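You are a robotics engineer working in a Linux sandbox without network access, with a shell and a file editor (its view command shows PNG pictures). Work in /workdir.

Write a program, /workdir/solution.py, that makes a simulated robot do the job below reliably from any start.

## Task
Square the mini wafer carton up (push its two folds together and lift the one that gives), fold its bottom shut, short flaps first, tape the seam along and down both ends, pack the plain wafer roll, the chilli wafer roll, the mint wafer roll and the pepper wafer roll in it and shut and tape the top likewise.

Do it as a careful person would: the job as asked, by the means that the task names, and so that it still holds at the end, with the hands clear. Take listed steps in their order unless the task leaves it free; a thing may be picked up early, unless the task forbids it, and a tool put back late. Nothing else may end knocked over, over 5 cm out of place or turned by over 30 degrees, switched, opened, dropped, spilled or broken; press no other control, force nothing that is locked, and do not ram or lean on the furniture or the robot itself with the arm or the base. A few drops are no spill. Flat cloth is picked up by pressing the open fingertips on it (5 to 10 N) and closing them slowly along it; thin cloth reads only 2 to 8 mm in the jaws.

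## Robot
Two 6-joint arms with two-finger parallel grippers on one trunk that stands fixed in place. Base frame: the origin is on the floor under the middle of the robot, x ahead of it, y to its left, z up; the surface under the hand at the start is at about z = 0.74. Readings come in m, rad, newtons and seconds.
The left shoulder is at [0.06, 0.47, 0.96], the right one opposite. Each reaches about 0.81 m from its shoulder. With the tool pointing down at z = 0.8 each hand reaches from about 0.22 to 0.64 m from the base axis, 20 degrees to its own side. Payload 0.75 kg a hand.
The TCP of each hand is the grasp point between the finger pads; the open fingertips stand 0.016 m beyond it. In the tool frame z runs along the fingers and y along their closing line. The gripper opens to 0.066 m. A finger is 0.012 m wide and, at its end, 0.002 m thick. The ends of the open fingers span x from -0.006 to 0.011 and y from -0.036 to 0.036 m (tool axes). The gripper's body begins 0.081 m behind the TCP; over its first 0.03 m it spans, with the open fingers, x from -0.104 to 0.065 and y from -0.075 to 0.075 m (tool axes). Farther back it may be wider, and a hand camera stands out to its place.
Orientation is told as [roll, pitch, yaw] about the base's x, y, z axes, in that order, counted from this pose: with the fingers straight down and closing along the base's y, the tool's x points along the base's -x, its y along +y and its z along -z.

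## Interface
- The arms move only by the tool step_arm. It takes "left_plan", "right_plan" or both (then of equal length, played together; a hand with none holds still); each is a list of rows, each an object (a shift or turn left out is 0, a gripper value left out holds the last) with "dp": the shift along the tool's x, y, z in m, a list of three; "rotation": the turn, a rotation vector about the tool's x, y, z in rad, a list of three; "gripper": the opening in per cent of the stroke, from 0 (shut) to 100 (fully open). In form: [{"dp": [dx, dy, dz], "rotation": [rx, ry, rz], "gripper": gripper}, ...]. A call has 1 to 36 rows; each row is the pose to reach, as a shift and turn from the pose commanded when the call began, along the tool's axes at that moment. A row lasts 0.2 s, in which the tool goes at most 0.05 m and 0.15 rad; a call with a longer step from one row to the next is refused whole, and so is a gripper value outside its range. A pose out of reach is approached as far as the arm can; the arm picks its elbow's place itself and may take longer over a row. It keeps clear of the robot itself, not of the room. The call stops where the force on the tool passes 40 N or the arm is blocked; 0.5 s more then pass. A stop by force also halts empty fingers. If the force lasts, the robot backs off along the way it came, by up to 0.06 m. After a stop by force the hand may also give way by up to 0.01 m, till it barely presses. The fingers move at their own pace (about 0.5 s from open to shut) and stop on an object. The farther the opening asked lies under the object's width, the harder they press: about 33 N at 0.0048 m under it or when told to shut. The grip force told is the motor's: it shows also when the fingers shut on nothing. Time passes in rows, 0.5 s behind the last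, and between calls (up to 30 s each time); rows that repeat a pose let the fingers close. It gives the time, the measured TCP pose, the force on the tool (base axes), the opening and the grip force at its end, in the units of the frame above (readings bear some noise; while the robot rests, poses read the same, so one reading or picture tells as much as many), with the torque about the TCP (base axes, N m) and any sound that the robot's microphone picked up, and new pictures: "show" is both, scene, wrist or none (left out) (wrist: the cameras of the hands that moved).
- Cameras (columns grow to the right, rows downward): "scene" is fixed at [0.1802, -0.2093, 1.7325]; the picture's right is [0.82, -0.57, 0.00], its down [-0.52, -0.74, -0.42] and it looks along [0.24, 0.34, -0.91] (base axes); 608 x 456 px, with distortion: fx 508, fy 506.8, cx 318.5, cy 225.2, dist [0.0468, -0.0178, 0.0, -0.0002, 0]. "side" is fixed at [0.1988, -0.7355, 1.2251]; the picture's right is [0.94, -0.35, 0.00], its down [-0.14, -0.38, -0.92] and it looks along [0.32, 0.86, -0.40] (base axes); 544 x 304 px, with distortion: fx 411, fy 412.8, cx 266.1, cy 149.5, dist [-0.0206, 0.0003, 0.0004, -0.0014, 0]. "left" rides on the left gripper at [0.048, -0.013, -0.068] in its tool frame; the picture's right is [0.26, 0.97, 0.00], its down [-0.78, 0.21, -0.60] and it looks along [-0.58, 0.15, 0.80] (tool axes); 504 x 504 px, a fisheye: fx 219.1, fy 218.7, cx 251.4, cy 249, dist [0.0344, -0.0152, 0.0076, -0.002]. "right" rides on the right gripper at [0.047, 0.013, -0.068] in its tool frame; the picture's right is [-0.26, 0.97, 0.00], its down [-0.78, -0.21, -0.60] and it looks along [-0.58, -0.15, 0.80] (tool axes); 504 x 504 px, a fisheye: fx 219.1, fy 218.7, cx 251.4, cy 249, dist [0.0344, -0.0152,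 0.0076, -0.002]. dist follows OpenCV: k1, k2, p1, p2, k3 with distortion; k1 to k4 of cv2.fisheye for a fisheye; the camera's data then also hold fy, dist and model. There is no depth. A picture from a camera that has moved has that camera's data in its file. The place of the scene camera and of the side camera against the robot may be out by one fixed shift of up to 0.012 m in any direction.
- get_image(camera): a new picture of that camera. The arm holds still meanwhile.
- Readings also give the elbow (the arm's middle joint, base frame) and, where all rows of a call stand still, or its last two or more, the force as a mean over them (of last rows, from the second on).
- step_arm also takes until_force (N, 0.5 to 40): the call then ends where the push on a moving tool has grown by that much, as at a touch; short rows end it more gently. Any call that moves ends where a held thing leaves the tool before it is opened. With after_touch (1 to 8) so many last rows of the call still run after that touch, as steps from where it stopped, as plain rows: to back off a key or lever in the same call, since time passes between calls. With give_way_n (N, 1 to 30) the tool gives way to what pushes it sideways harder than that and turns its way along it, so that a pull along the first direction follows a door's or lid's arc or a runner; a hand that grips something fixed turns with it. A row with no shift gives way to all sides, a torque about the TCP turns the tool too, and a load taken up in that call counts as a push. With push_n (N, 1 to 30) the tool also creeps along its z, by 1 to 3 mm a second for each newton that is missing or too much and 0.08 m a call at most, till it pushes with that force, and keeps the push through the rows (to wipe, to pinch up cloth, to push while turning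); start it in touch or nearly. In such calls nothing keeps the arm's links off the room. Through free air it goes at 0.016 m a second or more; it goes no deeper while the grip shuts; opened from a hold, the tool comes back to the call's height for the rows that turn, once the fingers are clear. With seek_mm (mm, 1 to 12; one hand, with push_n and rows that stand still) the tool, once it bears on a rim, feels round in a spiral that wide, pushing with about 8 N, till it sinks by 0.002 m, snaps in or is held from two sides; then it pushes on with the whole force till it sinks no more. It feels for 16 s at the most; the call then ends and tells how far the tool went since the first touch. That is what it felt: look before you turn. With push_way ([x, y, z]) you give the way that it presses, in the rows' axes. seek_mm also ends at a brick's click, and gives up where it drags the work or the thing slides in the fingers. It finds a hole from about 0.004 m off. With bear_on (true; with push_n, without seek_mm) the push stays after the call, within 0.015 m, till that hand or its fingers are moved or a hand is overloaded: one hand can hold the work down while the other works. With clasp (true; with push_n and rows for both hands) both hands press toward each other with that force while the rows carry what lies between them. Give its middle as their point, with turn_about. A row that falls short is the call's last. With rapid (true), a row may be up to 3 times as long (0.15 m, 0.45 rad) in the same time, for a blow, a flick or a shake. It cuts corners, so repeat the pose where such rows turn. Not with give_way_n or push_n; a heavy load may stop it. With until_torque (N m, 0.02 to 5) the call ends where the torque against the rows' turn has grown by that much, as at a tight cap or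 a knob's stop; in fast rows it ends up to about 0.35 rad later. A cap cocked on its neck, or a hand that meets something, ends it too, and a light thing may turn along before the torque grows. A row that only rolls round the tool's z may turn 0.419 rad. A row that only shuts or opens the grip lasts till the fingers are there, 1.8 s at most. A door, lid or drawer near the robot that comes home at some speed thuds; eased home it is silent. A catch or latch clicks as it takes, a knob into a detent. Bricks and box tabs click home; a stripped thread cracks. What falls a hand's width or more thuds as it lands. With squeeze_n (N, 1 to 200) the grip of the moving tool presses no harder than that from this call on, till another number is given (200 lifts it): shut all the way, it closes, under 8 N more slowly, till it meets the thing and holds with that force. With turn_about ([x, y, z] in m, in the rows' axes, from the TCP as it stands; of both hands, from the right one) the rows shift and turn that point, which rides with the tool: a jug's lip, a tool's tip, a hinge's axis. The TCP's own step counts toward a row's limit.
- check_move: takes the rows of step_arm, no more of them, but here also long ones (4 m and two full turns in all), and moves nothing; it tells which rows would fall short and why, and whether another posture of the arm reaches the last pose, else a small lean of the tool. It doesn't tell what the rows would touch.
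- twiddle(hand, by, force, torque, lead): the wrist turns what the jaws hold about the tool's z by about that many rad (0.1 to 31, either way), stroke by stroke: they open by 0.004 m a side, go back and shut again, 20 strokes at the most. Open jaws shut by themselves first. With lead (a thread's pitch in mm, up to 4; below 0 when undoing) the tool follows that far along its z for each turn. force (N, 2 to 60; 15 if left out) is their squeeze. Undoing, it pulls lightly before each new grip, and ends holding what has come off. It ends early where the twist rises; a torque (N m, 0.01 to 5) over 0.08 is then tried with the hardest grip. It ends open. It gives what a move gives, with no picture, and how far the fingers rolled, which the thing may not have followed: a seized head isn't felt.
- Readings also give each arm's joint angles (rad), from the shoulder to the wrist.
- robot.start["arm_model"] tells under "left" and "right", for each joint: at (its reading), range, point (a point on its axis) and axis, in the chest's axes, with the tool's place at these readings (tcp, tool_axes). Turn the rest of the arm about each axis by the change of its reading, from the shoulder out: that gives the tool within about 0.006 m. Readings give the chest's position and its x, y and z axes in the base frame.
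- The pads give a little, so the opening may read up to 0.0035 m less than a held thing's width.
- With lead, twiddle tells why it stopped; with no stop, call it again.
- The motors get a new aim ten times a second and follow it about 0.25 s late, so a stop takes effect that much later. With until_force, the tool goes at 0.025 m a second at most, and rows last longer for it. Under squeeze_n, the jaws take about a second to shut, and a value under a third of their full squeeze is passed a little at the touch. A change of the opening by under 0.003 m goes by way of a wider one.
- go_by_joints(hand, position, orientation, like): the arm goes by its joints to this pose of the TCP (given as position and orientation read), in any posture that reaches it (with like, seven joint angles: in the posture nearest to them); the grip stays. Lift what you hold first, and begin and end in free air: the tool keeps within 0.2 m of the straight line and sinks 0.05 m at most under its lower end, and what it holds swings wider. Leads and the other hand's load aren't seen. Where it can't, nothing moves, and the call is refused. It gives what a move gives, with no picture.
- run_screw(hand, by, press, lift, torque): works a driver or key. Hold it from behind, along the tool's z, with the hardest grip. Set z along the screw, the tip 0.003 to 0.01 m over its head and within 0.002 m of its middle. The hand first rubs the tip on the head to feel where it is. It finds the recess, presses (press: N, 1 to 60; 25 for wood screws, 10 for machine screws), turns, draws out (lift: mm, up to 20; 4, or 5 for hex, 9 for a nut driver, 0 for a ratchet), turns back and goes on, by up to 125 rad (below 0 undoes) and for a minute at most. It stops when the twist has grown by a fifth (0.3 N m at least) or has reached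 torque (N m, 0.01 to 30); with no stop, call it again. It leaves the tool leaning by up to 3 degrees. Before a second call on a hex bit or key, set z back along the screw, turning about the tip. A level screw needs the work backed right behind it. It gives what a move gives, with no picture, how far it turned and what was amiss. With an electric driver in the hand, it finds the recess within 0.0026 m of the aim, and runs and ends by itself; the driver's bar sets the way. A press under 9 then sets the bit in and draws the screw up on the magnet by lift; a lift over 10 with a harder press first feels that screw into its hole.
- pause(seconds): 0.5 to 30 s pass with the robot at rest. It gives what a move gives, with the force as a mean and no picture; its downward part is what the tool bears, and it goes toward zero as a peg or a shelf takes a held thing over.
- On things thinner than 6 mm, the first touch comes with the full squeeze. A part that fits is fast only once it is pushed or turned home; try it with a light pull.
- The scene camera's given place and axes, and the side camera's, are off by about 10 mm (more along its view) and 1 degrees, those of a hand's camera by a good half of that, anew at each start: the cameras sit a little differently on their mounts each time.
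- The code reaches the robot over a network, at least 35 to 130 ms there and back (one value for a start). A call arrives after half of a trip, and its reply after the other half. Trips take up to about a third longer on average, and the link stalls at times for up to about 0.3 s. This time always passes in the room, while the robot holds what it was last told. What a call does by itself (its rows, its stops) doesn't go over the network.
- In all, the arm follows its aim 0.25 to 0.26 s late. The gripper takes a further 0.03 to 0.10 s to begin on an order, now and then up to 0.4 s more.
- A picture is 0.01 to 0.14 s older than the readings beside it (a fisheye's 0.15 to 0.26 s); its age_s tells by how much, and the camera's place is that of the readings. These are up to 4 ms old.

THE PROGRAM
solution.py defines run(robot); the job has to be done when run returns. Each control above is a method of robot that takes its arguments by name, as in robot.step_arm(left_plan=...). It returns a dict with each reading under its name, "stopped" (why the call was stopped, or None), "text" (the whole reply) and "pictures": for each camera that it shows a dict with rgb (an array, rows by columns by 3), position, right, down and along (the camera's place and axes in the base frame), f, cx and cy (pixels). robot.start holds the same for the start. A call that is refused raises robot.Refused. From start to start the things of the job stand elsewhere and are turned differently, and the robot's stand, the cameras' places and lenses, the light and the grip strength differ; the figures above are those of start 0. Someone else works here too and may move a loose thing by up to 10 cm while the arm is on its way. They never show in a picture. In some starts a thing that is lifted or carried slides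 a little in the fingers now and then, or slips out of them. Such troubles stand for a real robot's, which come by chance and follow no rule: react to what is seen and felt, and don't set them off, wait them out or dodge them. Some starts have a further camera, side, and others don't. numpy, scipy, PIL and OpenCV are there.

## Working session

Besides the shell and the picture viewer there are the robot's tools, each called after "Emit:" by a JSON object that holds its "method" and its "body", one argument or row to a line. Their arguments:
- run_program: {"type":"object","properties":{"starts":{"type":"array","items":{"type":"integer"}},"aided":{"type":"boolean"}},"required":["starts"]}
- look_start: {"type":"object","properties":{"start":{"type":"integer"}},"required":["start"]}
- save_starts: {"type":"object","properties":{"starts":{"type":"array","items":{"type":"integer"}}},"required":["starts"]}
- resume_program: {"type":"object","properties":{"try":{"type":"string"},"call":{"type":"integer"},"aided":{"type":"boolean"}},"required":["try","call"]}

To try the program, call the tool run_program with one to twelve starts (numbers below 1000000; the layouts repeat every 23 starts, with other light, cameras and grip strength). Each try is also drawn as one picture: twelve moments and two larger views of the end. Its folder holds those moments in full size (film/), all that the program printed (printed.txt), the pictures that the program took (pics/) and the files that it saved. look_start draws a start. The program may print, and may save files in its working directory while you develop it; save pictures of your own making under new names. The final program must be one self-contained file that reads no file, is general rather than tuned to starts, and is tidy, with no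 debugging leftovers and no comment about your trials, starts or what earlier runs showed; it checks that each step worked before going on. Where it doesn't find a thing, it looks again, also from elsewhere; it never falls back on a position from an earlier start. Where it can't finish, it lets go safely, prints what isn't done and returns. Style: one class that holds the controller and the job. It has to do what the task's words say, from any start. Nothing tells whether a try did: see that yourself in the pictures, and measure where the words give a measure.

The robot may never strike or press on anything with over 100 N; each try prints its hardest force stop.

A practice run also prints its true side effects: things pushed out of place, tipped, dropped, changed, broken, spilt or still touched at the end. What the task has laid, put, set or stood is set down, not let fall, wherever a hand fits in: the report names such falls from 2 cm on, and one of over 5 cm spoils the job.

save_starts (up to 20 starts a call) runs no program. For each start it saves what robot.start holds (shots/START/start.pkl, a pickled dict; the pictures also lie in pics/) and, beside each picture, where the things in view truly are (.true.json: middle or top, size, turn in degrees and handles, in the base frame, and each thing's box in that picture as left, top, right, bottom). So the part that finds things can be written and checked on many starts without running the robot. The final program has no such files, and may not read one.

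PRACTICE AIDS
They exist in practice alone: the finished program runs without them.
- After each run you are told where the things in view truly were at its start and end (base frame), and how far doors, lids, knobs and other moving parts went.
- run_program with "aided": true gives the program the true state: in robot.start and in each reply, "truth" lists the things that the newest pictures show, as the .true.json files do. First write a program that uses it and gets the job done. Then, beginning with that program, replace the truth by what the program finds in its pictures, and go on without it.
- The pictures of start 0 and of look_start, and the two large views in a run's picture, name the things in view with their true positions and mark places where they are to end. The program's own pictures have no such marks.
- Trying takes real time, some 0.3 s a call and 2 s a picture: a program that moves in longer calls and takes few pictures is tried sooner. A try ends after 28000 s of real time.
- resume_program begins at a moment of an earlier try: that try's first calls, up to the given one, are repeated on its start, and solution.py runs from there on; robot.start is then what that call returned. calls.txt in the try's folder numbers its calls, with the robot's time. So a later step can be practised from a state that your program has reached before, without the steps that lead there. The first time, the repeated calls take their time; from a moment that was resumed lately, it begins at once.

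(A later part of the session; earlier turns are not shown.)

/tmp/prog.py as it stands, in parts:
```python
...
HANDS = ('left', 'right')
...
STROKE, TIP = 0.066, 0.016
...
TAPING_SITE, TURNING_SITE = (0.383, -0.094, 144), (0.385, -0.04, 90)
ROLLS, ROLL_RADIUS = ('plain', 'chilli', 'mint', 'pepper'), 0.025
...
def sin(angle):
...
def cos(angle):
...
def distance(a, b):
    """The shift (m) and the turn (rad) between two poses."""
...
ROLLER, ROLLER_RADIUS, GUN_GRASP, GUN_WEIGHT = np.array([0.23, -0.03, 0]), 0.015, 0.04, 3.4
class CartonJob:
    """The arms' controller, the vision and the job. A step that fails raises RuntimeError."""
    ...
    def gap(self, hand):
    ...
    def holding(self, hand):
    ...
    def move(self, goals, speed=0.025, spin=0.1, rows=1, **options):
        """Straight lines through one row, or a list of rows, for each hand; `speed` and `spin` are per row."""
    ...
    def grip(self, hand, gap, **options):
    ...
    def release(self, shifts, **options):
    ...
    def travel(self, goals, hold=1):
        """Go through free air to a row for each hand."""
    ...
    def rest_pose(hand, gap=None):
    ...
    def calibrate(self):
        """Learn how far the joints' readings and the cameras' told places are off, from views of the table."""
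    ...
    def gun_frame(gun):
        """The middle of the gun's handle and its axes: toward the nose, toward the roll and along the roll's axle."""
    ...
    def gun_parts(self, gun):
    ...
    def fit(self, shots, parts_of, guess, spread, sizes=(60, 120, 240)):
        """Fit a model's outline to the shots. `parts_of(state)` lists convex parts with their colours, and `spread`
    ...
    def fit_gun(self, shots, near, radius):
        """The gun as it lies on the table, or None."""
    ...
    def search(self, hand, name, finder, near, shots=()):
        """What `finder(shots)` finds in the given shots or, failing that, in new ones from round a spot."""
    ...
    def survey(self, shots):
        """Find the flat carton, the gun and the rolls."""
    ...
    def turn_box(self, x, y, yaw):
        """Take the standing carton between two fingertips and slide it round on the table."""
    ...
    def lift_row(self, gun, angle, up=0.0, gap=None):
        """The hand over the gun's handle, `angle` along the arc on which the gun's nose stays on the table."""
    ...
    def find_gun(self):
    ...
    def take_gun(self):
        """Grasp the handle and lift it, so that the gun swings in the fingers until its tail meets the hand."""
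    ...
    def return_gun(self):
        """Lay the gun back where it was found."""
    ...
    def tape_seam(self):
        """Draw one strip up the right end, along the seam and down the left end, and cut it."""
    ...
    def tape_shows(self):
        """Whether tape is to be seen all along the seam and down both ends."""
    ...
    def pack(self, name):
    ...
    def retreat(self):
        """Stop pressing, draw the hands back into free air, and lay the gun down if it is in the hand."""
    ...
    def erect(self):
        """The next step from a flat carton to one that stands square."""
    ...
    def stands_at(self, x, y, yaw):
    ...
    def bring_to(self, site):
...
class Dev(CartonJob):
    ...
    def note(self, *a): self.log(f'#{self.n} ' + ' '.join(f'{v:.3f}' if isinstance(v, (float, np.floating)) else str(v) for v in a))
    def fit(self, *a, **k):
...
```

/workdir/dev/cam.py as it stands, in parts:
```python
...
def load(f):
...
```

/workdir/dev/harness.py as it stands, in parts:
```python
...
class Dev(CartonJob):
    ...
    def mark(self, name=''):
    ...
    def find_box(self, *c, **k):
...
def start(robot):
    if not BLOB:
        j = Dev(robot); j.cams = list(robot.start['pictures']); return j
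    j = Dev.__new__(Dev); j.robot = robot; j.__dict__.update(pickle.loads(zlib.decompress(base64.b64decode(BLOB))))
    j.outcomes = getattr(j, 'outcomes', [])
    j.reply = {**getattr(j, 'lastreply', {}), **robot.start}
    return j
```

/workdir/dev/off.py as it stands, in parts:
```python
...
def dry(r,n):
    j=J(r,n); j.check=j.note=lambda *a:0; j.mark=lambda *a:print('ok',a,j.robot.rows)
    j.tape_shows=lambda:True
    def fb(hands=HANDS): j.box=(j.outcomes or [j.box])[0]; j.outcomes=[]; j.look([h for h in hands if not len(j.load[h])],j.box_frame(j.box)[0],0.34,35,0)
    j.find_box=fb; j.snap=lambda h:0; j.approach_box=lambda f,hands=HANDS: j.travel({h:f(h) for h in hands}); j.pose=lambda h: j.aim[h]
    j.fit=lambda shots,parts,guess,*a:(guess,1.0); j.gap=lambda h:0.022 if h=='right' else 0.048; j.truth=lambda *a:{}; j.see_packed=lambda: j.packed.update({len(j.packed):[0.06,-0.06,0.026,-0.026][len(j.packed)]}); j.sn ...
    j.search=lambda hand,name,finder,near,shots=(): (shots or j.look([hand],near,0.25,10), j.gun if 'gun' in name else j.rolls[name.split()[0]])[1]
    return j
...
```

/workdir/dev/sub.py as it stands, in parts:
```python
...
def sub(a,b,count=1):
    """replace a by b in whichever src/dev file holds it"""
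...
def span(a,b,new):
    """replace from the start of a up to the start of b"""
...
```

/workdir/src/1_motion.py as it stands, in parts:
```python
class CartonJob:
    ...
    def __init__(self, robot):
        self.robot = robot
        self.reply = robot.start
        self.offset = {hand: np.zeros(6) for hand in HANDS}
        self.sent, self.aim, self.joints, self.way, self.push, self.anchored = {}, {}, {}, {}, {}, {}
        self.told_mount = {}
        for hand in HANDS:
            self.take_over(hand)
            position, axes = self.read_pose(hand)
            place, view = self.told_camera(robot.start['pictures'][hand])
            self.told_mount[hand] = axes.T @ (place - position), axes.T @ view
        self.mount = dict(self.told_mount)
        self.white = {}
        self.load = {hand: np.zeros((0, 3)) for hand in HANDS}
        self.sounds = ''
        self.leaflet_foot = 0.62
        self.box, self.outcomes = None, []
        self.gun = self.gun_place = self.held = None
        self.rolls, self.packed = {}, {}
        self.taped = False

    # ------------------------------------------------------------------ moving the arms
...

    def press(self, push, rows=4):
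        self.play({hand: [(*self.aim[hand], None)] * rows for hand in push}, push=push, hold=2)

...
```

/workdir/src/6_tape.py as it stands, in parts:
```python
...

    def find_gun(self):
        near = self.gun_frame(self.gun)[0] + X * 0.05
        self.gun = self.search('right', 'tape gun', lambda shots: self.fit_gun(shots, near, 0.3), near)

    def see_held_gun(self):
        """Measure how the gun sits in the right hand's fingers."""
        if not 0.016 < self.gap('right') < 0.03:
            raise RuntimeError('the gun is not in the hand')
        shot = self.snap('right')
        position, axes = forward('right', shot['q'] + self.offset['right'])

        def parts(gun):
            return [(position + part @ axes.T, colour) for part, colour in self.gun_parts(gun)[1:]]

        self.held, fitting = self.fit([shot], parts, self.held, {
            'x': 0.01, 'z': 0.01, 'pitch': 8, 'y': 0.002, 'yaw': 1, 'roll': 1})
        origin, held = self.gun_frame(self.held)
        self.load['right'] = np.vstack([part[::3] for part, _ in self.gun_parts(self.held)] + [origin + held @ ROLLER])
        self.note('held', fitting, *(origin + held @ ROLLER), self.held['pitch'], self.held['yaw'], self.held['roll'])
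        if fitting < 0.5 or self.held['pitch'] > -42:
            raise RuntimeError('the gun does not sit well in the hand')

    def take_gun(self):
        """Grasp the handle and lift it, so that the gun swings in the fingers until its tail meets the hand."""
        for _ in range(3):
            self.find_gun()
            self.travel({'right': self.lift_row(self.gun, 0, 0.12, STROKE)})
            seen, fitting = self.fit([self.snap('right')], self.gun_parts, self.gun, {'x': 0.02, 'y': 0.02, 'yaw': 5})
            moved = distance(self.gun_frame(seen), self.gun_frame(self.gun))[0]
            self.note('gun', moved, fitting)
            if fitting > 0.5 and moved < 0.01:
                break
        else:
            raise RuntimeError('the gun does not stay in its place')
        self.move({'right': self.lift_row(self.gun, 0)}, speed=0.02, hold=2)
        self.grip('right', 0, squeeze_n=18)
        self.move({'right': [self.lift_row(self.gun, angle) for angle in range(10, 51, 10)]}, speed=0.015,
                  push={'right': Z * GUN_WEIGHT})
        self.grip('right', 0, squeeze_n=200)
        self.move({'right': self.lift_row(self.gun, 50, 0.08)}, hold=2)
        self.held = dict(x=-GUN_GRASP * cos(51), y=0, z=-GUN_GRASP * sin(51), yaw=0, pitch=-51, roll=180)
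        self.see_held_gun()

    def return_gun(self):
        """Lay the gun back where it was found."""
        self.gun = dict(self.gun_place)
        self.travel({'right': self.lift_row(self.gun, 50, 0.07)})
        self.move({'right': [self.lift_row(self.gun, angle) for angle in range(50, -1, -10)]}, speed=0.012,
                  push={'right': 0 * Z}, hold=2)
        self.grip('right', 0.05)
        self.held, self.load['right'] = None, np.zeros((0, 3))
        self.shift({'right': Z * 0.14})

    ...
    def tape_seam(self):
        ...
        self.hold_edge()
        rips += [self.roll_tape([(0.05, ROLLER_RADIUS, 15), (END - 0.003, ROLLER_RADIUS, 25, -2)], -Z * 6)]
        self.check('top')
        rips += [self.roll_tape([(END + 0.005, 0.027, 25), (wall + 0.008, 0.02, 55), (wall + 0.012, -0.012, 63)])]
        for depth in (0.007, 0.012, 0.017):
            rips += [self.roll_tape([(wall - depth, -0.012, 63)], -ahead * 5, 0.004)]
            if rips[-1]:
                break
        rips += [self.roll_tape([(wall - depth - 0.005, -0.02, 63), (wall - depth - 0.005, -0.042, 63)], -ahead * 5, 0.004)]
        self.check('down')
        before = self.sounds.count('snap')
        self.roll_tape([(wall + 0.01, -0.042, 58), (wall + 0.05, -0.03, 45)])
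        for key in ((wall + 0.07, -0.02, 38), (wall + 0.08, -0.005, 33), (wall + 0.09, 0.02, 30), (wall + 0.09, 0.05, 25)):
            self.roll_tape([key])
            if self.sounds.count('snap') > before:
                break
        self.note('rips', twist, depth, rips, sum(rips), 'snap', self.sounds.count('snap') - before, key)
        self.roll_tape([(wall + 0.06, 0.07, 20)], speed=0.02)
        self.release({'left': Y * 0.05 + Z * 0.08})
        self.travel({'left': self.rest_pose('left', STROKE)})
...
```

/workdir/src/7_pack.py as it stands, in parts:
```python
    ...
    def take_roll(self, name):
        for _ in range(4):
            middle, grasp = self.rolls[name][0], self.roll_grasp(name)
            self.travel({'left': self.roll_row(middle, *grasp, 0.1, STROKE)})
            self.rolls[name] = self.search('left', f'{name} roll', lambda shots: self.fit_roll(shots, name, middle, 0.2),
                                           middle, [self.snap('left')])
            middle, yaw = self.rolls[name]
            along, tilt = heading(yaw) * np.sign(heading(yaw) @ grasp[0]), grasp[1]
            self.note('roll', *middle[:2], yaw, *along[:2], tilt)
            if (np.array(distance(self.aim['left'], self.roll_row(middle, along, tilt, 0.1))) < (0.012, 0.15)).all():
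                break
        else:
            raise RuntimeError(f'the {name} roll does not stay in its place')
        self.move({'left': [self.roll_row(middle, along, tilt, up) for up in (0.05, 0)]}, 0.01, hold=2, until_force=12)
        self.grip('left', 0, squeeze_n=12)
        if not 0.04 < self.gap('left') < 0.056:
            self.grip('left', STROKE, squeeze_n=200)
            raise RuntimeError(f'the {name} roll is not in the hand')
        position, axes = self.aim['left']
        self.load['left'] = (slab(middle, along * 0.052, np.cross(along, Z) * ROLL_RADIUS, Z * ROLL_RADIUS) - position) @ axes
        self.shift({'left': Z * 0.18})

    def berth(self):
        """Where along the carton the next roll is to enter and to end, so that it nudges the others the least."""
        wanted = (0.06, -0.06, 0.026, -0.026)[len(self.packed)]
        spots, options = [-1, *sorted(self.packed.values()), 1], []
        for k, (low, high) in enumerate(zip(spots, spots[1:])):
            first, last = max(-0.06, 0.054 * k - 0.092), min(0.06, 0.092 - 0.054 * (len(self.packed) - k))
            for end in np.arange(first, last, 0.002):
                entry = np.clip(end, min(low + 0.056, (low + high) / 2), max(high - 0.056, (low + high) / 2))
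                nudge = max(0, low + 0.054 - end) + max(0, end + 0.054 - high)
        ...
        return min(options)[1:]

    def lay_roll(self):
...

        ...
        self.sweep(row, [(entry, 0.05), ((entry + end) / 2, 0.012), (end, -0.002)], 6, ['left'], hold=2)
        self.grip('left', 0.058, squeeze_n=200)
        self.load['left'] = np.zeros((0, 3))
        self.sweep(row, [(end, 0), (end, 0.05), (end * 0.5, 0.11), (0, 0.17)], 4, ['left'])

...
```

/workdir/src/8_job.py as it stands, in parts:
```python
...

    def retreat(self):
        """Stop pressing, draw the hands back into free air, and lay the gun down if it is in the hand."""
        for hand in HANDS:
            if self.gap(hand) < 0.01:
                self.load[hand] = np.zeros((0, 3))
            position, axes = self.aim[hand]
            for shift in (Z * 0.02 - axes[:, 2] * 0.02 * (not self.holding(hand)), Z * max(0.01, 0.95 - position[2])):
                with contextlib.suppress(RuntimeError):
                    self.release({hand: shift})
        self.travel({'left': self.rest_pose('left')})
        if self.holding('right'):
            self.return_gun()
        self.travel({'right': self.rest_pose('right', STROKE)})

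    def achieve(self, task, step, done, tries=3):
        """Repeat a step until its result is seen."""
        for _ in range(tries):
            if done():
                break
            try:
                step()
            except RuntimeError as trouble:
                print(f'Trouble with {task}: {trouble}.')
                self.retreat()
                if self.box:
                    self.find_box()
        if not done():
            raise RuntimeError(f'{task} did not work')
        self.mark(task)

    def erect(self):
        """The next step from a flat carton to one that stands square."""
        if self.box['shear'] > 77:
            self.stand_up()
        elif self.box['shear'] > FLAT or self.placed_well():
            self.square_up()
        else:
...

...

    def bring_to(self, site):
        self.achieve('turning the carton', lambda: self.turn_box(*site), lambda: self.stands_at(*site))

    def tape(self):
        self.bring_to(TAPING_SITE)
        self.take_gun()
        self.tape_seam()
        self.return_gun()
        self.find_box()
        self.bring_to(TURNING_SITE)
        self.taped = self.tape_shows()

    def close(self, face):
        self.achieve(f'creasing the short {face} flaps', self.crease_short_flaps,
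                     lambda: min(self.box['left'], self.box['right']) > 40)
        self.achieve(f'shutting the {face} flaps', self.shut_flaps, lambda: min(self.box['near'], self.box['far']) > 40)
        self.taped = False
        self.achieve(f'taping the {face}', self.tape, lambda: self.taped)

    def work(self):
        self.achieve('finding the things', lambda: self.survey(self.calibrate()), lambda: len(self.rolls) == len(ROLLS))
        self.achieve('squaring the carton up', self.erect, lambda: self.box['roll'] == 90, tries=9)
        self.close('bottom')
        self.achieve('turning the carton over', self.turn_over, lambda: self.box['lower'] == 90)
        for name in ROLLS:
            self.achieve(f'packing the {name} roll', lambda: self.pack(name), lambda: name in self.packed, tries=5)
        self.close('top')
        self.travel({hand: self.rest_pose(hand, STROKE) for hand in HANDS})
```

```bash
cd /workdir && head -c 1500 runs/087_start9/printed.txt | cut -c1-170; PYTHONPATH=dev python - <<'E'
from sub import *
sub("(wall - depth - 0.005, -0.042, 63)","(wall - depth - 0.005, -0.038, 63)")
sub("(wall + 0.01, -0.042, 58)","(wall + 0.01, -0.039, 58)")
sub("""        self.gun = self.gun_place = self.held = None
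        self.rolls, self.packed = {}, {}
        self.taped = False
""","""        self.gun = self.gun_place = self.held = self.roll_place = None
        self.gun_taken = False
        self.rolls, self.packed = {}, {}
        self.taped = set()
""")
sub("""        self.gun = self.search('right', 'tape gun', lambda shots: self.fit_gun(shots, near, 0.3), near)
""","""        self.gun = self.search('right', 'tape gun', lambda shots: self.fit_gun(shots, near, 0.3), near)
        if not self.gun_taken and distance(self.gun_frame(self.gun), self.gun_frame(self.gun_place))[0] > 0.025:
            self.gun_place = dict(self.gun)
""")
sub("""    def find_gun(self):
""","""    def find_gun(self):
        \"\"\"Look for the gun. Where someone else has moved it, that is its place from now on.\"\"\"
""")
sub("""        self.move({'right': self.lift_row(self.gun, 0)}, speed=0.02, hold=2)
        self.grip('right', 0, squeeze_n=18)
""","""        self.move({'right': self.lift_row(self.gun, 0, 0.06)})
        self.move({'right': self.lift_row(self.gun, 0)}, speed=0.01, hold=2, until_force=14)
        self.grip('right', 0, squeeze_n=18)
        if not 0.016 < self.gap('right') < 0.03:
            raise RuntimeError('the handle is not between the fingers')
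        self.gun_taken = True
""")
sub("""        self.held, self.load['right'] = None, np.zeros((0, 3))
""","""        self.held, self.load['right'], self.gun_taken = None, np.zeros((0, 3)), False
""")
sub("""            self.grip('left', STROKE, squeeze_n=200)
            raise RuntimeError(f'the {name} roll is not in the hand')
        position, axes = self.aim['left']
""","""            raise RuntimeError(f'the {name} roll is not in the hand')
        position, axes = self.roll_place = self.aim['left']
""")
sub("""    def berth(self):""","""    def return_roll(self):
        \"\"\"Set the held roll down where it was taken.\"\"\"
        position, axes = self.roll_place
        self.travel({'left': (position + Z * 0.15, axes, None)})
        self.move({'left': (position, axes, None)}, speed=0.012, hold=2)
        self.let_go('left', STROKE)
        self.shift({'left': Z * 0.15})

    def berth(self):""")
sub("""        self.grip('left', 0.058, squeeze_n=200)
        self.load['left'] = np.zeros((0, 3))
""","""        self.let_go('left', 0.058)
""")
sub("""        self.grip('right', 0.05)
        self.held, self.load['right'], self.gun_taken = None, np.zeros((0, 3)), False
""","""        self.let_go('right', 0.05)
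        self.gun_taken = False
""")
sub("""    def press(self, push, rows=4):""","""    def let_go(self, hand, gap):
        self.load[hand] = np.zeros((0, 3))
        self.grip(hand, gap, squeeze_n=200)

    def press(self, push, rows=4):""")
span("    def retreat(self):","    def erect(self):",'''    def retreat(self):
        """Stop pressing, draw the hands back into free air, and lay the gun down if it is in the hand."""
        for hand in HANDS:
            with contextlib.suppress(RuntimeError):
                if self.gap(hand) < 0.012 or not self.holding(hand):
                    self.let_go(hand, self.gap(hand) + 0.012 * (self.gap(hand) > 0.012) * (self.gap(hand) < 0.056))
        for hand in HANDS:
            position, axes = self.aim[hand]
            for shift in (Z * 0.02 - axes[:, 2] * 0.02 * (not self.holding(hand)), Z * max(0.01, 0.95 - position[2])):
                with contextlib.suppress(RuntimeError):
                    self.release({hand: shift})
        self.travel({'left': self.rest_pose('left')})
        if self.holding('right'):
            self.return_gun()
        self.travel({'right': self.rest_pose('right', STROKE)})

    def achieve(self, task, step, done, tries):
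        """Repeat a step until its result is seen; after trouble, draw back and look at the carton again."""
        trouble = None
        for attempt in range(tries + 1):
            try:
                if trouble:
                    self.retreat()
                    if self.box:
                        self.find_box()
                trouble = None
                if attempt < tries and not done():
                    step()
            except RuntimeError as error:
                trouble = error
                print(f'Trouble while trying to {task}: {trouble}.')
        self.mark(task)
        return not trouble and done()

''')
span("    def bring_to(self, site):",None,'''    def bring_to(self, site):
        for _ in range(4):
            if self.stands_at(*site):
                return
            self.turn_box(*site)
        raise RuntimeError('the carton does not go where it is turned to')

    def tape(self, face):
        self.bring_to(TAPING_SITE)
        self.take_gun()
        self.tape_seam()
        self.return_gun()
        self.find_box()
        self.bring_to(TURNING_SITE)
        if self.tape_shows():
            self.taped.add(face)

    def stages(self):
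        """For each stage of the job: its name, its step, the test of its result and how often it may be tried."""
        def closing(face):
            return [(f'fold the short {face} flaps', self.crease_short_flaps,
                     lambda: min(self.box['left'], self.box['right']) > 40, 3),
                    (f'fold the long {face} flaps', self.shut_flaps, lambda: min(self.box['near'], self.box['far']) > 40, 4),
                    (f'tape the {face}', lambda: self.tape(face), lambda: face in self.taped, 6)]

        def packing(name):
            return f'pack the {name} roll', lambda: self.pack(name), lambda: name in self.packed, 6

        return [('find the things', lambda: self.survey(self.calibrate()), lambda: len(self.rolls) == len(ROLLS), 3),
                ('square the carton up', self.erect, lambda: self.box['roll'] == 90, 10),
                *closing('bottom'),
                ('turn the carton over', self.turn_over, lambda: self.box['lower'] == 90, 3),
                *map(packing, ROLLS),
                *closing('top')]

    def work(self):
        stages = self.stages()
        while stages and self.achieve(*stages[0]):
            stages.pop(0)
        with contextlib.suppress(RuntimeError):
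            if self.holding('left'):
                self.return_roll()
        with contextlib.suppress(RuntimeError):
            self.retreat()
        print('Not done: ' + ', '.join(task for task, *_ in stages) + '.' if stages else 'The carton is packed and taped.')


def run(robot):
    CartonJob(robot).work()
''')
sub("    j.outcomes = getattr(j, 'outcomes', [])\n","    j.outcomes = getattr(j, 'outcomes', []); j.gun_taken = getattr(j, 'gun_taken', False); j.taped = j.taped or set()\n")
sub("j.tape_shows=lambda:True\n","j.tape_shows=lambda:True; j.outcomes=getattr(j,'outcomes',[]); j.taped=j.taped or set()\n")
E
cat > dev/full.py <<'E'
def run(robot):
    j=start(robot); j.checking=False
    j.work()
E
cat >> dev/harness.py <<'E'
def go_on(j, first, count=99):
    """run the stages from the one whose name holds `first`"""
    stages = j.stages(); k = next(k for k, s in enumerate(stages) if first in s[0]); j.stages = lambda: stages[k:k + count]
    Dev.state = lambda self: {k: v for k, v in self.__dict__.items() if k not in ('robot', 'reply', 'verbose', 'checking', 'stages')}
    j.work()
E
python dev/b.py dev/full.py
```

```text
#94 approach 0.001 0.728
#95 shut_flaps |l 340,37,884 e=0,-2,4 F=1,-0,5 g=0/25 |r 432,-130,899 e=1,1,6 F=0,-0,8 g=66/0 
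#96 shut_flaps |l 339,38,883 e=-0,-2,3 F=0,-3,21 g=0/26 |r 431,-130,898 e=0,1,4 F=3,1,19 g=65/0 
#98 short wall 88 bot -0/-0/107/100 top 2/?/0/-0 c=372,-54,854 yaw -90 tilt 90 
#99 shut_flaps |r 405,-128,907 e=2,-0,5 F=4,4,18 g=27/0 
#101 far wall 87 bot -0/59/107/92 top 4/?/0/-0 c=370,-54,854 yaw -90 tilt 90 
#102 shut_flaps |l 339,100,968 e=-1,1,-2 F=3,-2,-1 g=0/26 
#103 shut_flaps |l 269,-111,952 e=-1,-0,-3 F=0,0,1 g=0/26 
#104 shut_flaps |l 335,-111,949 e=5,0,5 F=-7,4,4 g=0/26 
#106 near40 wall 89 bot 37/59/87/92 top 3/-1/?/-0 c=374,-55,855 yaw -92 tilt 90 
#107 shut_flaps |l 352,-106,903 e=2,5,5 F=-3,5,20 g=0/26 
#109 near90 wall 89 bot 84/59/89/92 top 4/-3/?/-0 c=372,-54,854 yaw -92 tilt 90 
#110 shut_flaps |r 424,-126,916 e=4,-1,7 F=-4,-3,7 g=62/0 
#111 shut_flaps |r 420,-186,1025 e=0,-0,-2 F=0,0,-3 g=62/0 
#113 box 369,-51 yaw 90 roll 90 sh 88 fl 90,33,87,87 fit 0.87,0.86,0.84,0.36 || wall 88 bot 90/32/90/90 top 2/-1/?/-0 c=374,-54,854 yaw -92 tilt 90
#115 shut_flaps |r 429,-138,951 e=-0,0,-2 F=0,1,2 g=0/26 
#116 shut_flaps |r 392,-142,899 e=4,-4,-0 F=5,-5,18 g=0/26 
#118 both wall 88 bot 90/90/90/90 top 2/-1/?/-0 c=374,-54,854 yaw -92 tilt 90 
#120 shut_flaps |l 350,-110,999 e=1,1,1 F=0,-1,-3 g=0/25 |r 388,-139,996 e=0,-0,-3 F=0,-0,-3 g=0/26 
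#123 box 368,-50 yaw 88 roll 90 sh 89 fl 53,52,87,87 fit 0.75,0.75,0.76,0.72 || wall 89 bot 52/52/88/88 top 
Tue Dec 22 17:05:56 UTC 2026
```

```bash
cd /workdir && PYTHONPATH=dev python - <<'E'
from sub import *
span("""        for hand in HANDS:
            with contextlib.suppress(RuntimeError):
                if self.gap(hand) < 0.012""","            position, axes = self.aim[hand]","""        for hand in HANDS:
            if self.holding(hand) and self.gap(hand) < 0.012:
                self.let_go(hand, 0)
""")
sub("""            raise RuntimeError('the handle is not between the fingers')
        self.gun_taken = True
""","""            self.let_go('right', STROKE)
            raise RuntimeError('the handle is not between the fingers')
        self.gun_taken = True
        self.hold_gun(dict(x=-GUN_GRASP * cos(51), y=0, z=-GUN_GRASP * sin(51), yaw=0, pitch=-51, roll=180))
""")
sub("""        self.held = dict(x=-GUN_GRASP * cos(51), y=0, z=-GUN_GRASP * sin(51), yaw=0, pitch=-51, roll=180)
""","")
sub("""            raise RuntimeError(f'the {name} roll is not in the hand')""","""            self.let_go('left', STROKE)
            raise RuntimeError(f'the {name} roll is not in the hand')""")
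span("        self.held, fitting = self.fit([shot]","        if fitting < 0.5 or","""        held, fitting = self.fit([shot], parts, self.held, {
            'x': 0.01, 'z': 0.01, 'pitch': 8, 'y': 0.002, 'yaw': 1, 'roll': 1})
        self.hold_gun(held)
        self.note('held', fitting, *self.load['right'][-1], self.held['pitch'], self.held['yaw'], self.held['roll'])
""")
sub("""    def see_held_gun(self):""","""    def hold_gun(self, held):
        origin, axes = self.gun_frame(held)
        self.held = held
        self.load['right'] = np.vstack([part[::3] for part, _ in self.gun_parts(held)] + [origin + axes @ ROLLER])

    def see_held_gun(self):""")
E
python dev/b.py dev/full.py; grep -n "def retreat" -A16 src/8_job.py
```

```text
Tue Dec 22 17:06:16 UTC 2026
4:    def retreat(self):
5-        """Stop pressing, draw the hands back into free air, and lay the gun down if it is in the hand."""
6-        for hand in HANDS:
7-            if self.holding(hand) and self.gap(hand) < 0.012:
8-                self.let_go(hand, 0)
9-            position, axes = self.aim[hand]
10-            for shift in (Z * 0.02 - axes[:, 2] * 0.02 * (not self.holding(hand)), Z * max(0.01, 0.95 - position[2])):
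11-                with contextlib.suppress(RuntimeError):
12-                    self.release({hand: shift})
13-        self.travel({'left': self.rest_pose('left')})
14-        if self.holding('right'):
15-            self.return_gun()
16-        self.travel({'right': self.rest_pose('right', STROKE)})
17-
18-    def achieve(self, task, step, done, tries):
19-        """Repeat a step until its result is seen; after trouble, draw back and look at the carton again."""
20-        trouble = None
```

Emit:
{"method": "run_program", "body": {
  "starts": [3,0,5,6],
  "aided": true
}}

```text
start 3: the program ran to its end; ended at 453 s after 256 calls; force stops 0; side effects: none; picture: runs/088_start3/film.png
truly, at the start (base frame, m): mini wafer carton middle [0.481, 0.055, 0.742], turned -95.0 degrees; plain wafer roll middle [0.289, 0.295, 0.765], turned -76.0 degrees; mini wafer carton inside top [0.447, 0.059, 0.816], turned -95.0 degrees; chilli wafer roll middle [0.374, 0.261, 0.765], turned -87.0 degrees; mint wafer roll middle [0.463, 0.295, 0.765], turned -96.0 degrees; pepper wafer roll middle [0.549, 0.288, 0.765], turned -95.0 degrees; mini wafer carton back bottom flap middle [0.391, -0.082, 0.751], turned to 0.0 degrees (shut 90.0, open 0.0); mini wafer carton front bottom flap middle [0.404, 0.062, 0.742], turned to 0.0 degrees (shut 90.0, open 0.0); mini wafer carton left bottom flap middle [0.412, 0.109, 0.748], turned to 0.0 degrees (shut 90.0, open 0.0); mini wafer carton right bottom flap middle [0.391, -0.13, 0.744], turned to -0.0 degrees (shut 90.0, open 0.0); mini wafer carton back wall middle [0.468, -0.089, 0.751], turned to 178.0 degrees (shut 90.0, open 0.0); mini wafer carton left wall middle [0.485, 0.103, 0.748], turned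 to 2.0 degrees (shut 90.0, open 0.0); mini wafer carton right wall middle [0.464, -0.136, 0.744], turned to 2.0 degrees (shut 90.0, open 0.0); mini wafer carton back top flap middle [0.545, -0.096, 0.751], turned to 0.0 degrees (shut 90.0, open 0.0); mini wafer carton front top flap middle [0.558, 0.049, 0.742], turned to 0.0 degrees (shut 90.0, open 0.0); mini wafer carton left top flap middle [0.559, 0.096, 0.748], turned to 0.0 degrees (shut 90.0, open 0.0)
truly, at the end (base frame, m): mini wafer carton middle [0.337, -0.154, 0.854], turned -36.0 degrees; plain wafer roll middle [0.289, 0.295, 0.765], turned -76.0 degrees; mini wafer carton inside top [0.381, -0.094, 0.889], turned -36.0 degrees; chilli wafer roll middle [0.374, 0.261, 0.765], turned -87.0 degrees; mint wafer roll middle [0.463, 0.295, 0.765], turned -96.0 degrees; pepper wafer roll middle [0.549, 0.288, 0.765], turned -95.0 degrees; mini wafer carton front bottom flap middle [0.355, -0.131, 0.917], turned to 52.3 degrees (shut 90.0, open 0.0); red tape gun middle [0.434, -0.376, 0.769], turned 10.0 degrees; mini wafer carton right bottom flap middle [0.45, -0.144, 0.893], turned to 87.2 degrees (shut 90.0, open 0.0); mini wafer carton right wall middle [0.48, -0.166, 0.854], turned to 89.7 degrees (shut 90.0, open 0.0); mini wafer carton front top flap middle [0.338, -0.153, 0.776], turned to 1.3 degrees (shut 90.0, open 0.0); mini wafer carton back bottom flap middle [0.408, -0.058, 0.917], turned to 51.9 degrees (shut 90.0, open 0.0); mini wafer carton left bottom flap middle [0.313, -0.044, 0.893], turned to 87.2 degrees (shut 90.0, open 0.0); mini wafer carton right top flap middle [0.48, -0.166, 0.78], turned to 0.0 degrees (shut 90.0, open 0.0); mini wafer carton left wall middle [0.283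, -0.022, 0.854], turned to 89.7 degrees (shut 90.0, open 0.0); mini wafer carton back wall middle [0.426, -0.035, 0.854], turned to 90.3 degrees (shut 90.0, open 0.0)
truly, parts that move: mini wafer carton back bottom flap turns from 90 (shut) to 0 (open) degrees: 0 at the start, 0 to 90.3 on the way, 51.9 at the end; mini wafer carton front bottom flap turns from 90 (shut) to 0 (open) degrees: 0 at the start, -0.1 to 90.4 on the way, 52.3 at the end; mini wafer carton left bottom flap turns from 90 (shut) to 0 (open) degrees: 0 at the start, -0.2 to 107.1 on the way, 87.2 at the end; mini wafer carton right bottom flap turns from 90 (shut) to 0 (open) degrees: -0 at the start, -0.2 to 106.2 on the way, 87.2 at the end; mini wafer carton back wall turns from 90 (shut) to 0 (open) degrees: 178 at the start, 45 to 178 on the way, 90.3 at the end; mini wafer carton left wall turns from 90 (shut) to 0 (open) degrees: 2 at the start, 2 to 135 on the way, 89.7 at the end; mini wafer carton right wall turns from 90 (shut) to 0 (open) degrees: 2 at the start, 2 to 135 on the way, 89.7 at the end; mini wafer carton back top flap turns from 90 (shut) to 0 (open) degrees: 0 at the start, -1.9 to 0.8 on the way, -0.6 at the end
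#58 square_up |r 394,-253,872 e=0,0,0 F=3,-4,2 g=17/0  STOP stopped in row 15 (right hand): the arm was blocked (hand on something
Trouble while trying to square the carton up: stopped in row 15 (right hand): the arm was blocked (hand on something outside); the commanded pose is now the measured one.
#89 square_up |r 389,-256,872 e=0,0,0 F=2,-5,3 g=18/0  STOP stopped in row 14 (right hand): the arm was blocked (hand on something
Trouble while trying to square the carton up: stopped in row 14 (right hand): the arm was blocked (hand on something outside); the commanded pose is now the measured one.
Trouble while trying to tape the bottom: the right arm does not reach [ 0.389 -0.403  0.886].
Trouble while trying to tape the bottom: the right arm does not reach [ 0.39  -0.403  0.886].
Trouble while trying to tape the bottom: the right arm does not reach [ 0.389 -0.404  0.886].
Trouble while trying to tape the bottom: the right arm does not reach [ 0.389 -0.403  0.886].
Trouble while trying to tape the bottom: the right arm does not reach [ 0.389 -0.404  0.886].
Trouble while trying to tape the bottom: the right arm does not reach [ 0.389 -0.403  0.886].
Not done: tape the bottom, turn the carton over, pack the plain roll, pack the chilli roll, pack the mint roll, pack the pepper roll, fold the short top flaps, fold the long top flaps, tape the top.

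start 0: the program ran to its end; ended at 529 s after 228 calls; force stops 0; side effects: none; picture: runs/088_start0/film.png
truly, at the start (base frame, m): plain wafer roll middle [0.23, 0.271, 0.765], turned -89.0 degrees; mini wafer carton inside top [0.435, 0.072, 0.816], turned -104.0 degrees; chilli wafer roll middle [0.305, 0.28, 0.765], turned -93.0 degrees; mint wafer roll middle [0.423, 0.352, 0.765], turned -86.0 degrees; pepper wafer roll middle [0.518, 0.318, 0.765], turned -118.0 degrees; mini wafer carton back bottom flap middle [0.358, -0.058, 0.751], turned to 0.0 degrees (shut 90.0, open 0.0); mini wafer carton front bottom flap middle [0.393, 0.083, 0.742], turned to 0.0 degrees (shut 90.0, open 0.0); mini wafer carton right bottom flap middle [0.35, -0.105, 0.744], turned to -0.0 degrees (shut 90.0, open 0.0); mini wafer carton left bottom flap middle [0.409, 0.128, 0.748], turned to 0.0 degrees (shut 90.0, open 0.0); mini wafer carton back wall middle [0.433, -0.077, 0.751], turned to 178.0 degrees (shut 90.0, open 0.0); mini wafer carton right wall middle [0.421, -0.123, 0.744], turned to 2.0 degrees (shut 90.0, open 0.0); mini wafer carton left wall middle [0.48, 0.11, 0.748], turned to 2.0 degrees (shut 90.0, open 0.0); mini wafer carton back top flap middle [0.508, -0.096, 0.751], turned to 0.0 degrees (shut 90.0, open 0.0); mini wafer carton right top flap middle [0.492, -0.141, 0.744], turned to -0.0 degrees (shut 90.0, open 0.0); mini wafer carton front top flap middle [0.544, 0.044, 0.742], turned to 0.0 degrees (shut 90.0, open 0.0); mini wafer carton left top flap middle [0.552, 0.092, 0.748], turned to 0.0 degrees (shut 90.0, open 0.0)
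truly, at the end (base frame, m): mini wafer carton middle [0.412, 0.015, 0.89], turned -90.0 degrees; plain wafer roll middle [0.23, 0.271, 0.765], turned -89.0 degrees; mini wafer carton inside top [0.446, 0.015, 0.816], turned -90.0 degrees; chilli wafer roll middle [0.305, 0.28, 0.765], turned -93.0 degrees; mint wafer roll middle [0.423, 0.352, 0.765], turned -86.0 degrees; pepper wafer roll middle [0.518, 0.318, 0.765], turned -118.0 degrees; red tape gun middle [0.393, -0.327, 0.769], turned 10.0 degrees; mini wafer carton left top flap middle [0.339, 0.137, 0.816], turned to 1.0 degrees (shut 90.0, open 0.0); mini wafer carton left wall middle [0.413, 0.137, 0.816], turned to 89.8 degrees (shut 90.0, open 0.0); mini wafer carton right top flap middle [0.338, -0.105, 0.816], turned to 1.3 degrees (shut 90.0, open 0.0); mini wafer carton right wall middle [0.411, -0.107, 0.816], turned to 89.8 degrees (shut 90.0, open 0.0); mini wafer carton left bottom flap middle [0.449, 0.1, 0.816], turned to 89.7 degrees (shut 90.0, open 0.0); mini wafer carton front top flap middle [0.334, 0.016, 0.89], turned to 1.1 degrees (shut 90.0, open 0.0); mini wafer carton right bottom flap middle [0.448, -0.07, 0.816], turned to 89.7 degrees (shut 90.0, open 0.0)
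truly, parts that move: mini wafer carton back bottom flap turns from 90 (shut) to 0 (open) degrees: 0 at the start, -1.5 to 90.3 on the way, 89.9 at the end; mini wafer carton front bottom flap turns from 90 (shut) to 0 (open) degrees: 0 at the start, -1.5 to 90.4 on the way, 90 at the end; mini wafer carton right bottom flap turns from 90 (shut) to 0 (open) degrees: -0 at the start, -0 to 106.3 on the way, 89.7 at the end; mini wafer carton left bottom flap turns from 90 (shut) to 0 (open) degrees: 0 at the start, 0 to 106.9 on the way, 89.7 at the end; mini wafer carton back wall turns from 90 (shut) to 0 (open) degrees: 178 at the start, 45 to 178 on the way, 90.2 at the end; mini wafer carton right wall turns from 90 (shut) to 0 (open) degrees: 2 at the start, 2 to 135 on the way, 89.8 at the end; mini wafer carton left wall turns from 90 (shut) to 0 (open) degrees: 2 at the start, 2 to 135 on the way, 89.8 at the end; mini wafer carton back top flap turns from 90 (shut) to 0 (open) degrees: 0 at the start, -2.9 to 1.7 on the way, 1.2 at the end
Not done: turn the carton over, pack the plain roll, pack the chilli roll, pack the mint roll, pack the pepper roll, fold the short top flaps, fold the long top flaps, tape the top.

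start 5: the program ran to its end; ended at 1127 s after 525 calls; force stops 1, the hardest at 46 N; side effects: none; picture: runs/088_start5/film.png
truly, at the start (base frame, m): mini wafer carton middle [0.28, 0.056, 0.742], turned -79.0 degrees; plain wafer roll middle [0.25, 0.296, 0.765], turned -82.0 degrees; mini wafer carton inside top [0.246, 0.049, 0.816], turned -79.0 degrees; chilli wafer roll middle [0.336, 0.269, 0.765], turned -85.0 degrees; mint wafer roll middle [0.425, 0.275, 0.765], turned -80.0 degrees; pepper wafer roll middle [0.524, 0.305, 0.765], turned -82.0 degrees; mini wafer carton left wall middle [0.27, 0.102, 0.748], turned to 2.0 degrees (shut 90.0, open 0.0); mini wafer carton left top flap middle [0.343, 0.117, 0.748], turned to 0.0 degrees (shut 90.0, open 0.0); mini wafer carton front top flap middle [0.356, 0.071, 0.742], turned to 0.0 degrees (shut 90.0, open 0.0); mini wafer carton left bottom flap middle [0.198, 0.088, 0.748], turned to 0.0 degrees (shut 90.0, open 0.0); mini wafer carton front bottom flap middle [0.204, 0.04, 0.742], turned to 0.0 degrees (shut 90.0, open 0.0); mini wafer carton back wall middle [0.308, -0.087, 0.751], turned to 178.0 degrees (shut 90.0, open 0.0); mini wafer carton back top flap middle [0.385, -0.071, 0.751], turned to 0.0 degrees (shut 90.0, open 0.0); mini wafer carton back bottom flap middle [0.232, -0.102, 0.751], turned to 0.0 degrees (shut 90.0, open 0.0)
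truly, at the end (base frame, m): mini wafer carton middle [0.304, -0.034, 0.854], turned -89.0 degrees; plain wafer roll middle [0.25, 0.296, 0.765], turned -82.0 degrees; mini wafer carton inside top [0.379, -0.033, 0.889], turned -89.0 degrees; chilli wafer roll middle [0.336, 0.269, 0.765], turned -85.0 degrees; mint wafer roll middle [0.425, 0.275, 0.765], turned -80.0 degrees; pepper wafer roll middle [0.524, 0.305, 0.765], turned -82.0 degrees; red tape gun middle [0.403, -0.379, 0.769], turned 3.0 degrees; mini wafer carton right wall middle [0.382, -0.155, 0.854], turned to 89.4 degrees (shut 90.0, open 0.0); mini wafer carton right bottom flap middle [0.381, -0.118, 0.894], turned to 85.2 degrees (shut 90.0, open 0.0); mini wafer carton right top flap middle [0.382, -0.155, 0.78], turned to -0.0 degrees (shut 90.0, open 0.0); mini wafer carton left wall middle [0.376, 0.088, 0.854], turned to 89.4 degrees (shut 90.0, open 0.0); mini wafer carton front bottom flap middle [0.328, -0.034, 0.923], turned to 40.1 degrees (shut 90.0, open 0.0); mini wafer carton left bottom flap middle [0.377, 0.051, 0.891], turned to 89.3 degrees (shut 90.0, open 0.0); mini wafer carton back bottom flap middle [0.435, -0.033, 0.927], turned to 29.9 degrees (shut 90.0, open 0.0); mini wafer carton left top flap middle [0.376, 0.088, 0.78], turned to -0.0 degrees (shut 90.0, open 0.0)
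truly, parts that move: mini wafer carton left wall turns from 90 (shut) to 0 (open) degrees: 2 at the start, 2 to 135 on the way, 89.4 at the end; mini wafer carton left top flap turns from 90 (shut) to 0 (open) degrees: 0 at the start, 0 to 0 on the way, -0 at the end; mini wafer carton front top flap turns from 90 (shut) to 0 (open) degrees: 0 at the start, -0.3 to 12 on the way, 0.9 at the end; mini wafer carton left bottom flap turns from 90 (shut) to 0 (open) degrees: 0 at the start, 0 to 158.4 on the way, 89.3 at the end; mini wafer carton front bottom flap turns from 90 (shut) to 0 (open) degrees: 0 at the start, 0 to 90.3 on the way, 40.1 at the end; mini wafer carton back wall turns from 90 (shut) to 0 (open) degrees: 178 at the start, 45 to 178 on the way, 90.6 at the end; mini wafer carton back top flap turns from 90 (shut) to 0 (open) degrees: 0 at the start, -7.6 to 1.4 on the way, 0.3 at the end; mini wafer carton back bottom flap turns from 90 (shut) to 0 (open) degrees: 0 at the start, 0 to 60.7 on the way, 29.9 at the end
Trouble while trying to fold the long bottom flaps: the near flap is not down.
#243 hold_seam |l 347,-78,936 e=0,0,0 F=-2,2,-2 g=28/0  STOP stopped in row 8 (left hand): the force on the tool passed its limit a
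Trouble while trying to tape the bottom: stopped in row 8 (left hand): the force on the tool passed its limit at 46 N (the readings are from after the stop); the commanded pose is now the measured one.
Trouble while trying to tape the bottom: the right arm does not reach [ 0.572 -0.237  1.163].
Not done: tape the bottom, turn the carton over, pack the plain roll, pack the chilli roll, pack the mint roll, pack the pepper roll, fold the short top flaps, fold the long top flaps, tape the top.

start 6: the program ran to its end; ended at 327 s after 165 calls; force stops 0; side effects: tape gun is still touched; picture: runs/088_start6/film.png
truly, at the start (base frame, m): mini wafer carton middle [0.478, 0.049, 0.742], turned -107.0 degrees; plain wafer roll middle [0.341, 0.245, 0.765], turned -95.0 degrees; mini wafer carton inside top [0.445, 0.059, 0.816], turned -107.0 degrees; chilli wafer roll middle [0.451, 0.276, 0.765], turned -87.0 degrees; mint wafer roll middle [0.522, 0.27, 0.765], turned -89.0 degrees; pepper wafer roll middle [0.626, 0.236, 0.765], turned -108.0 degrees; mini wafer carton back bottom flap middle [0.361, -0.066, 0.751], turned to 0.0 degrees (shut 90.0, open 0.0); mini wafer carton back wall middle [0.435, -0.089, 0.751], turned to 178.0 degrees (shut 90.0, open 0.0); mini wafer carton front bottom flap middle [0.404, 0.072, 0.742], turned to 0.0 degrees (shut 90.0, open 0.0); mini wafer carton left bottom flap middle [0.422, 0.116, 0.748], turned to 0.0 degrees (shut 90.0, open 0.0); mini wafer carton back top flap middle [0.509, -0.112, 0.751], turned to 0.0 degrees (shut 90.0, open 0.0); mini wafer carton left wall middle [0.492, 0.095, 0.748], turned to 2.0 degrees (shut 90.0, open 0.0); mini wafer carton front top flap middle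 [0.552, 0.026, 0.742], turned to 0.0 degrees (shut 90.0, open 0.0); mini wafer carton left top flap middle [0.563, 0.073, 0.748], turned to 0.0 degrees (shut 90.0, open 0.0); red tape gun middle [0.484, -0.376, 0.769], turned 10.0 degrees
truly, at the end (base frame, m): mini wafer carton middle [0.339, -0.155, 0.854], turned -36.0 degrees; plain wafer roll middle [0.341, 0.245, 0.765], turned -95.0 degrees; mini wafer carton inside top [0.382, -0.095, 0.889], turned -36.0 degrees; chilli wafer roll middle [0.451, 0.276, 0.765], turned -87.0 degrees; mint wafer roll middle [0.522, 0.27, 0.765], turned -89.0 degrees; pepper wafer roll middle [0.626, 0.236, 0.765], turned -108.0 degrees; red tape gun middle [0.488, -0.381, 1.11], turned 4.0 degrees; mini wafer carton right bottom flap middle [0.452, -0.145, 0.893], turned to 86.1 degrees (shut 90.0, open 0.0); mini wafer carton front bottom flap middle [0.355, -0.132, 0.918], turned to 49.9 degrees (shut 90.0, open 0.0); mini wafer carton right wall middle [0.482, -0.167, 0.854], turned to 89.1 degrees (shut 90.0, open 0.0); mini wafer carton back bottom flap middle [0.416, -0.052, 0.926], turned to 32.9 degrees (shut 90.0, open 0.0); mini wafer carton right top flap middle [0.482, -0.167, 0.78], turned to -0.0 degrees (shut 90.0, open 0.0)
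truly, parts that move: mini wafer carton back bottom flap turns from 90 (shut) to 0 (open) degrees: 0 at the start, 0 to 63.9 on the way, 32.9 at the end; mini wafer carton back wall turns from 90 (shut) to 0 (open) degrees: 178 at the start, 45 to 178 on the way, 90.9 at the end; mini wafer carton front bottom flap turns from 90 (shut) to 0 (open) degrees: 0 at the start, 0 to 90.3 on the way, 49.9 at the end; mini wafer carton left bottom flap turns from 90 (shut) to 0 (open) degrees: 0 at the start, 0 to 107 on the way, 87.5 at the end; mini wafer carton back top flap turns from 90 (shut) to 0 (open) degrees: 0 at the start, -1 to 2 on the way, 0.1 at the end; mini wafer carton left wall turns from 90 (shut) to 0 (open) degrees: 2 at the start, 2 to 135 on the way, 89.1 at the end; mini wafer carton front top flap turns from 90 (shut) to 0 (open) degrees: 0 at the start, -0.8 to 2.3 on the way, 1 at the end; mini wafer carton left top flap turns from 90 (shut) to 0 (open) degrees: 0 at the start, 0 to 0 on the way, 0 at the end
Trouble while trying to fold the long bottom flaps: the near flap is not down.
Trouble while trying to tape the bottom: the right arm does not reach [ 0.512 -0.397  0.919].
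Trouble while trying to tape the bottom: the right arm does not reach [ 0.513 -0.404  0.989].
Trouble while trying to tape the bottom: the right arm does not reach [ 0.513 -0.404  0.989].
Trouble while trying to tape the bottom: the right arm does not reach [ 0.513 -0.404  0.989].
Trouble while trying to tape the bottom: the right arm does not reach [ 0.513 -0.404  0.989].
Trouble while trying to tape the bottom: the right arm does not reach [ 0.513 -0.404  0.989].
Trouble while trying to tape the bottom: the right arm does not reach [ 0.513 -0.404  0.989].
Not done: tape the bottom, turn the carton over, pack the plain roll, pack the chilli roll, pack the mint roll, pack the pepper roll, fold the short top flaps, fold the long top flaps, tape the top.
```

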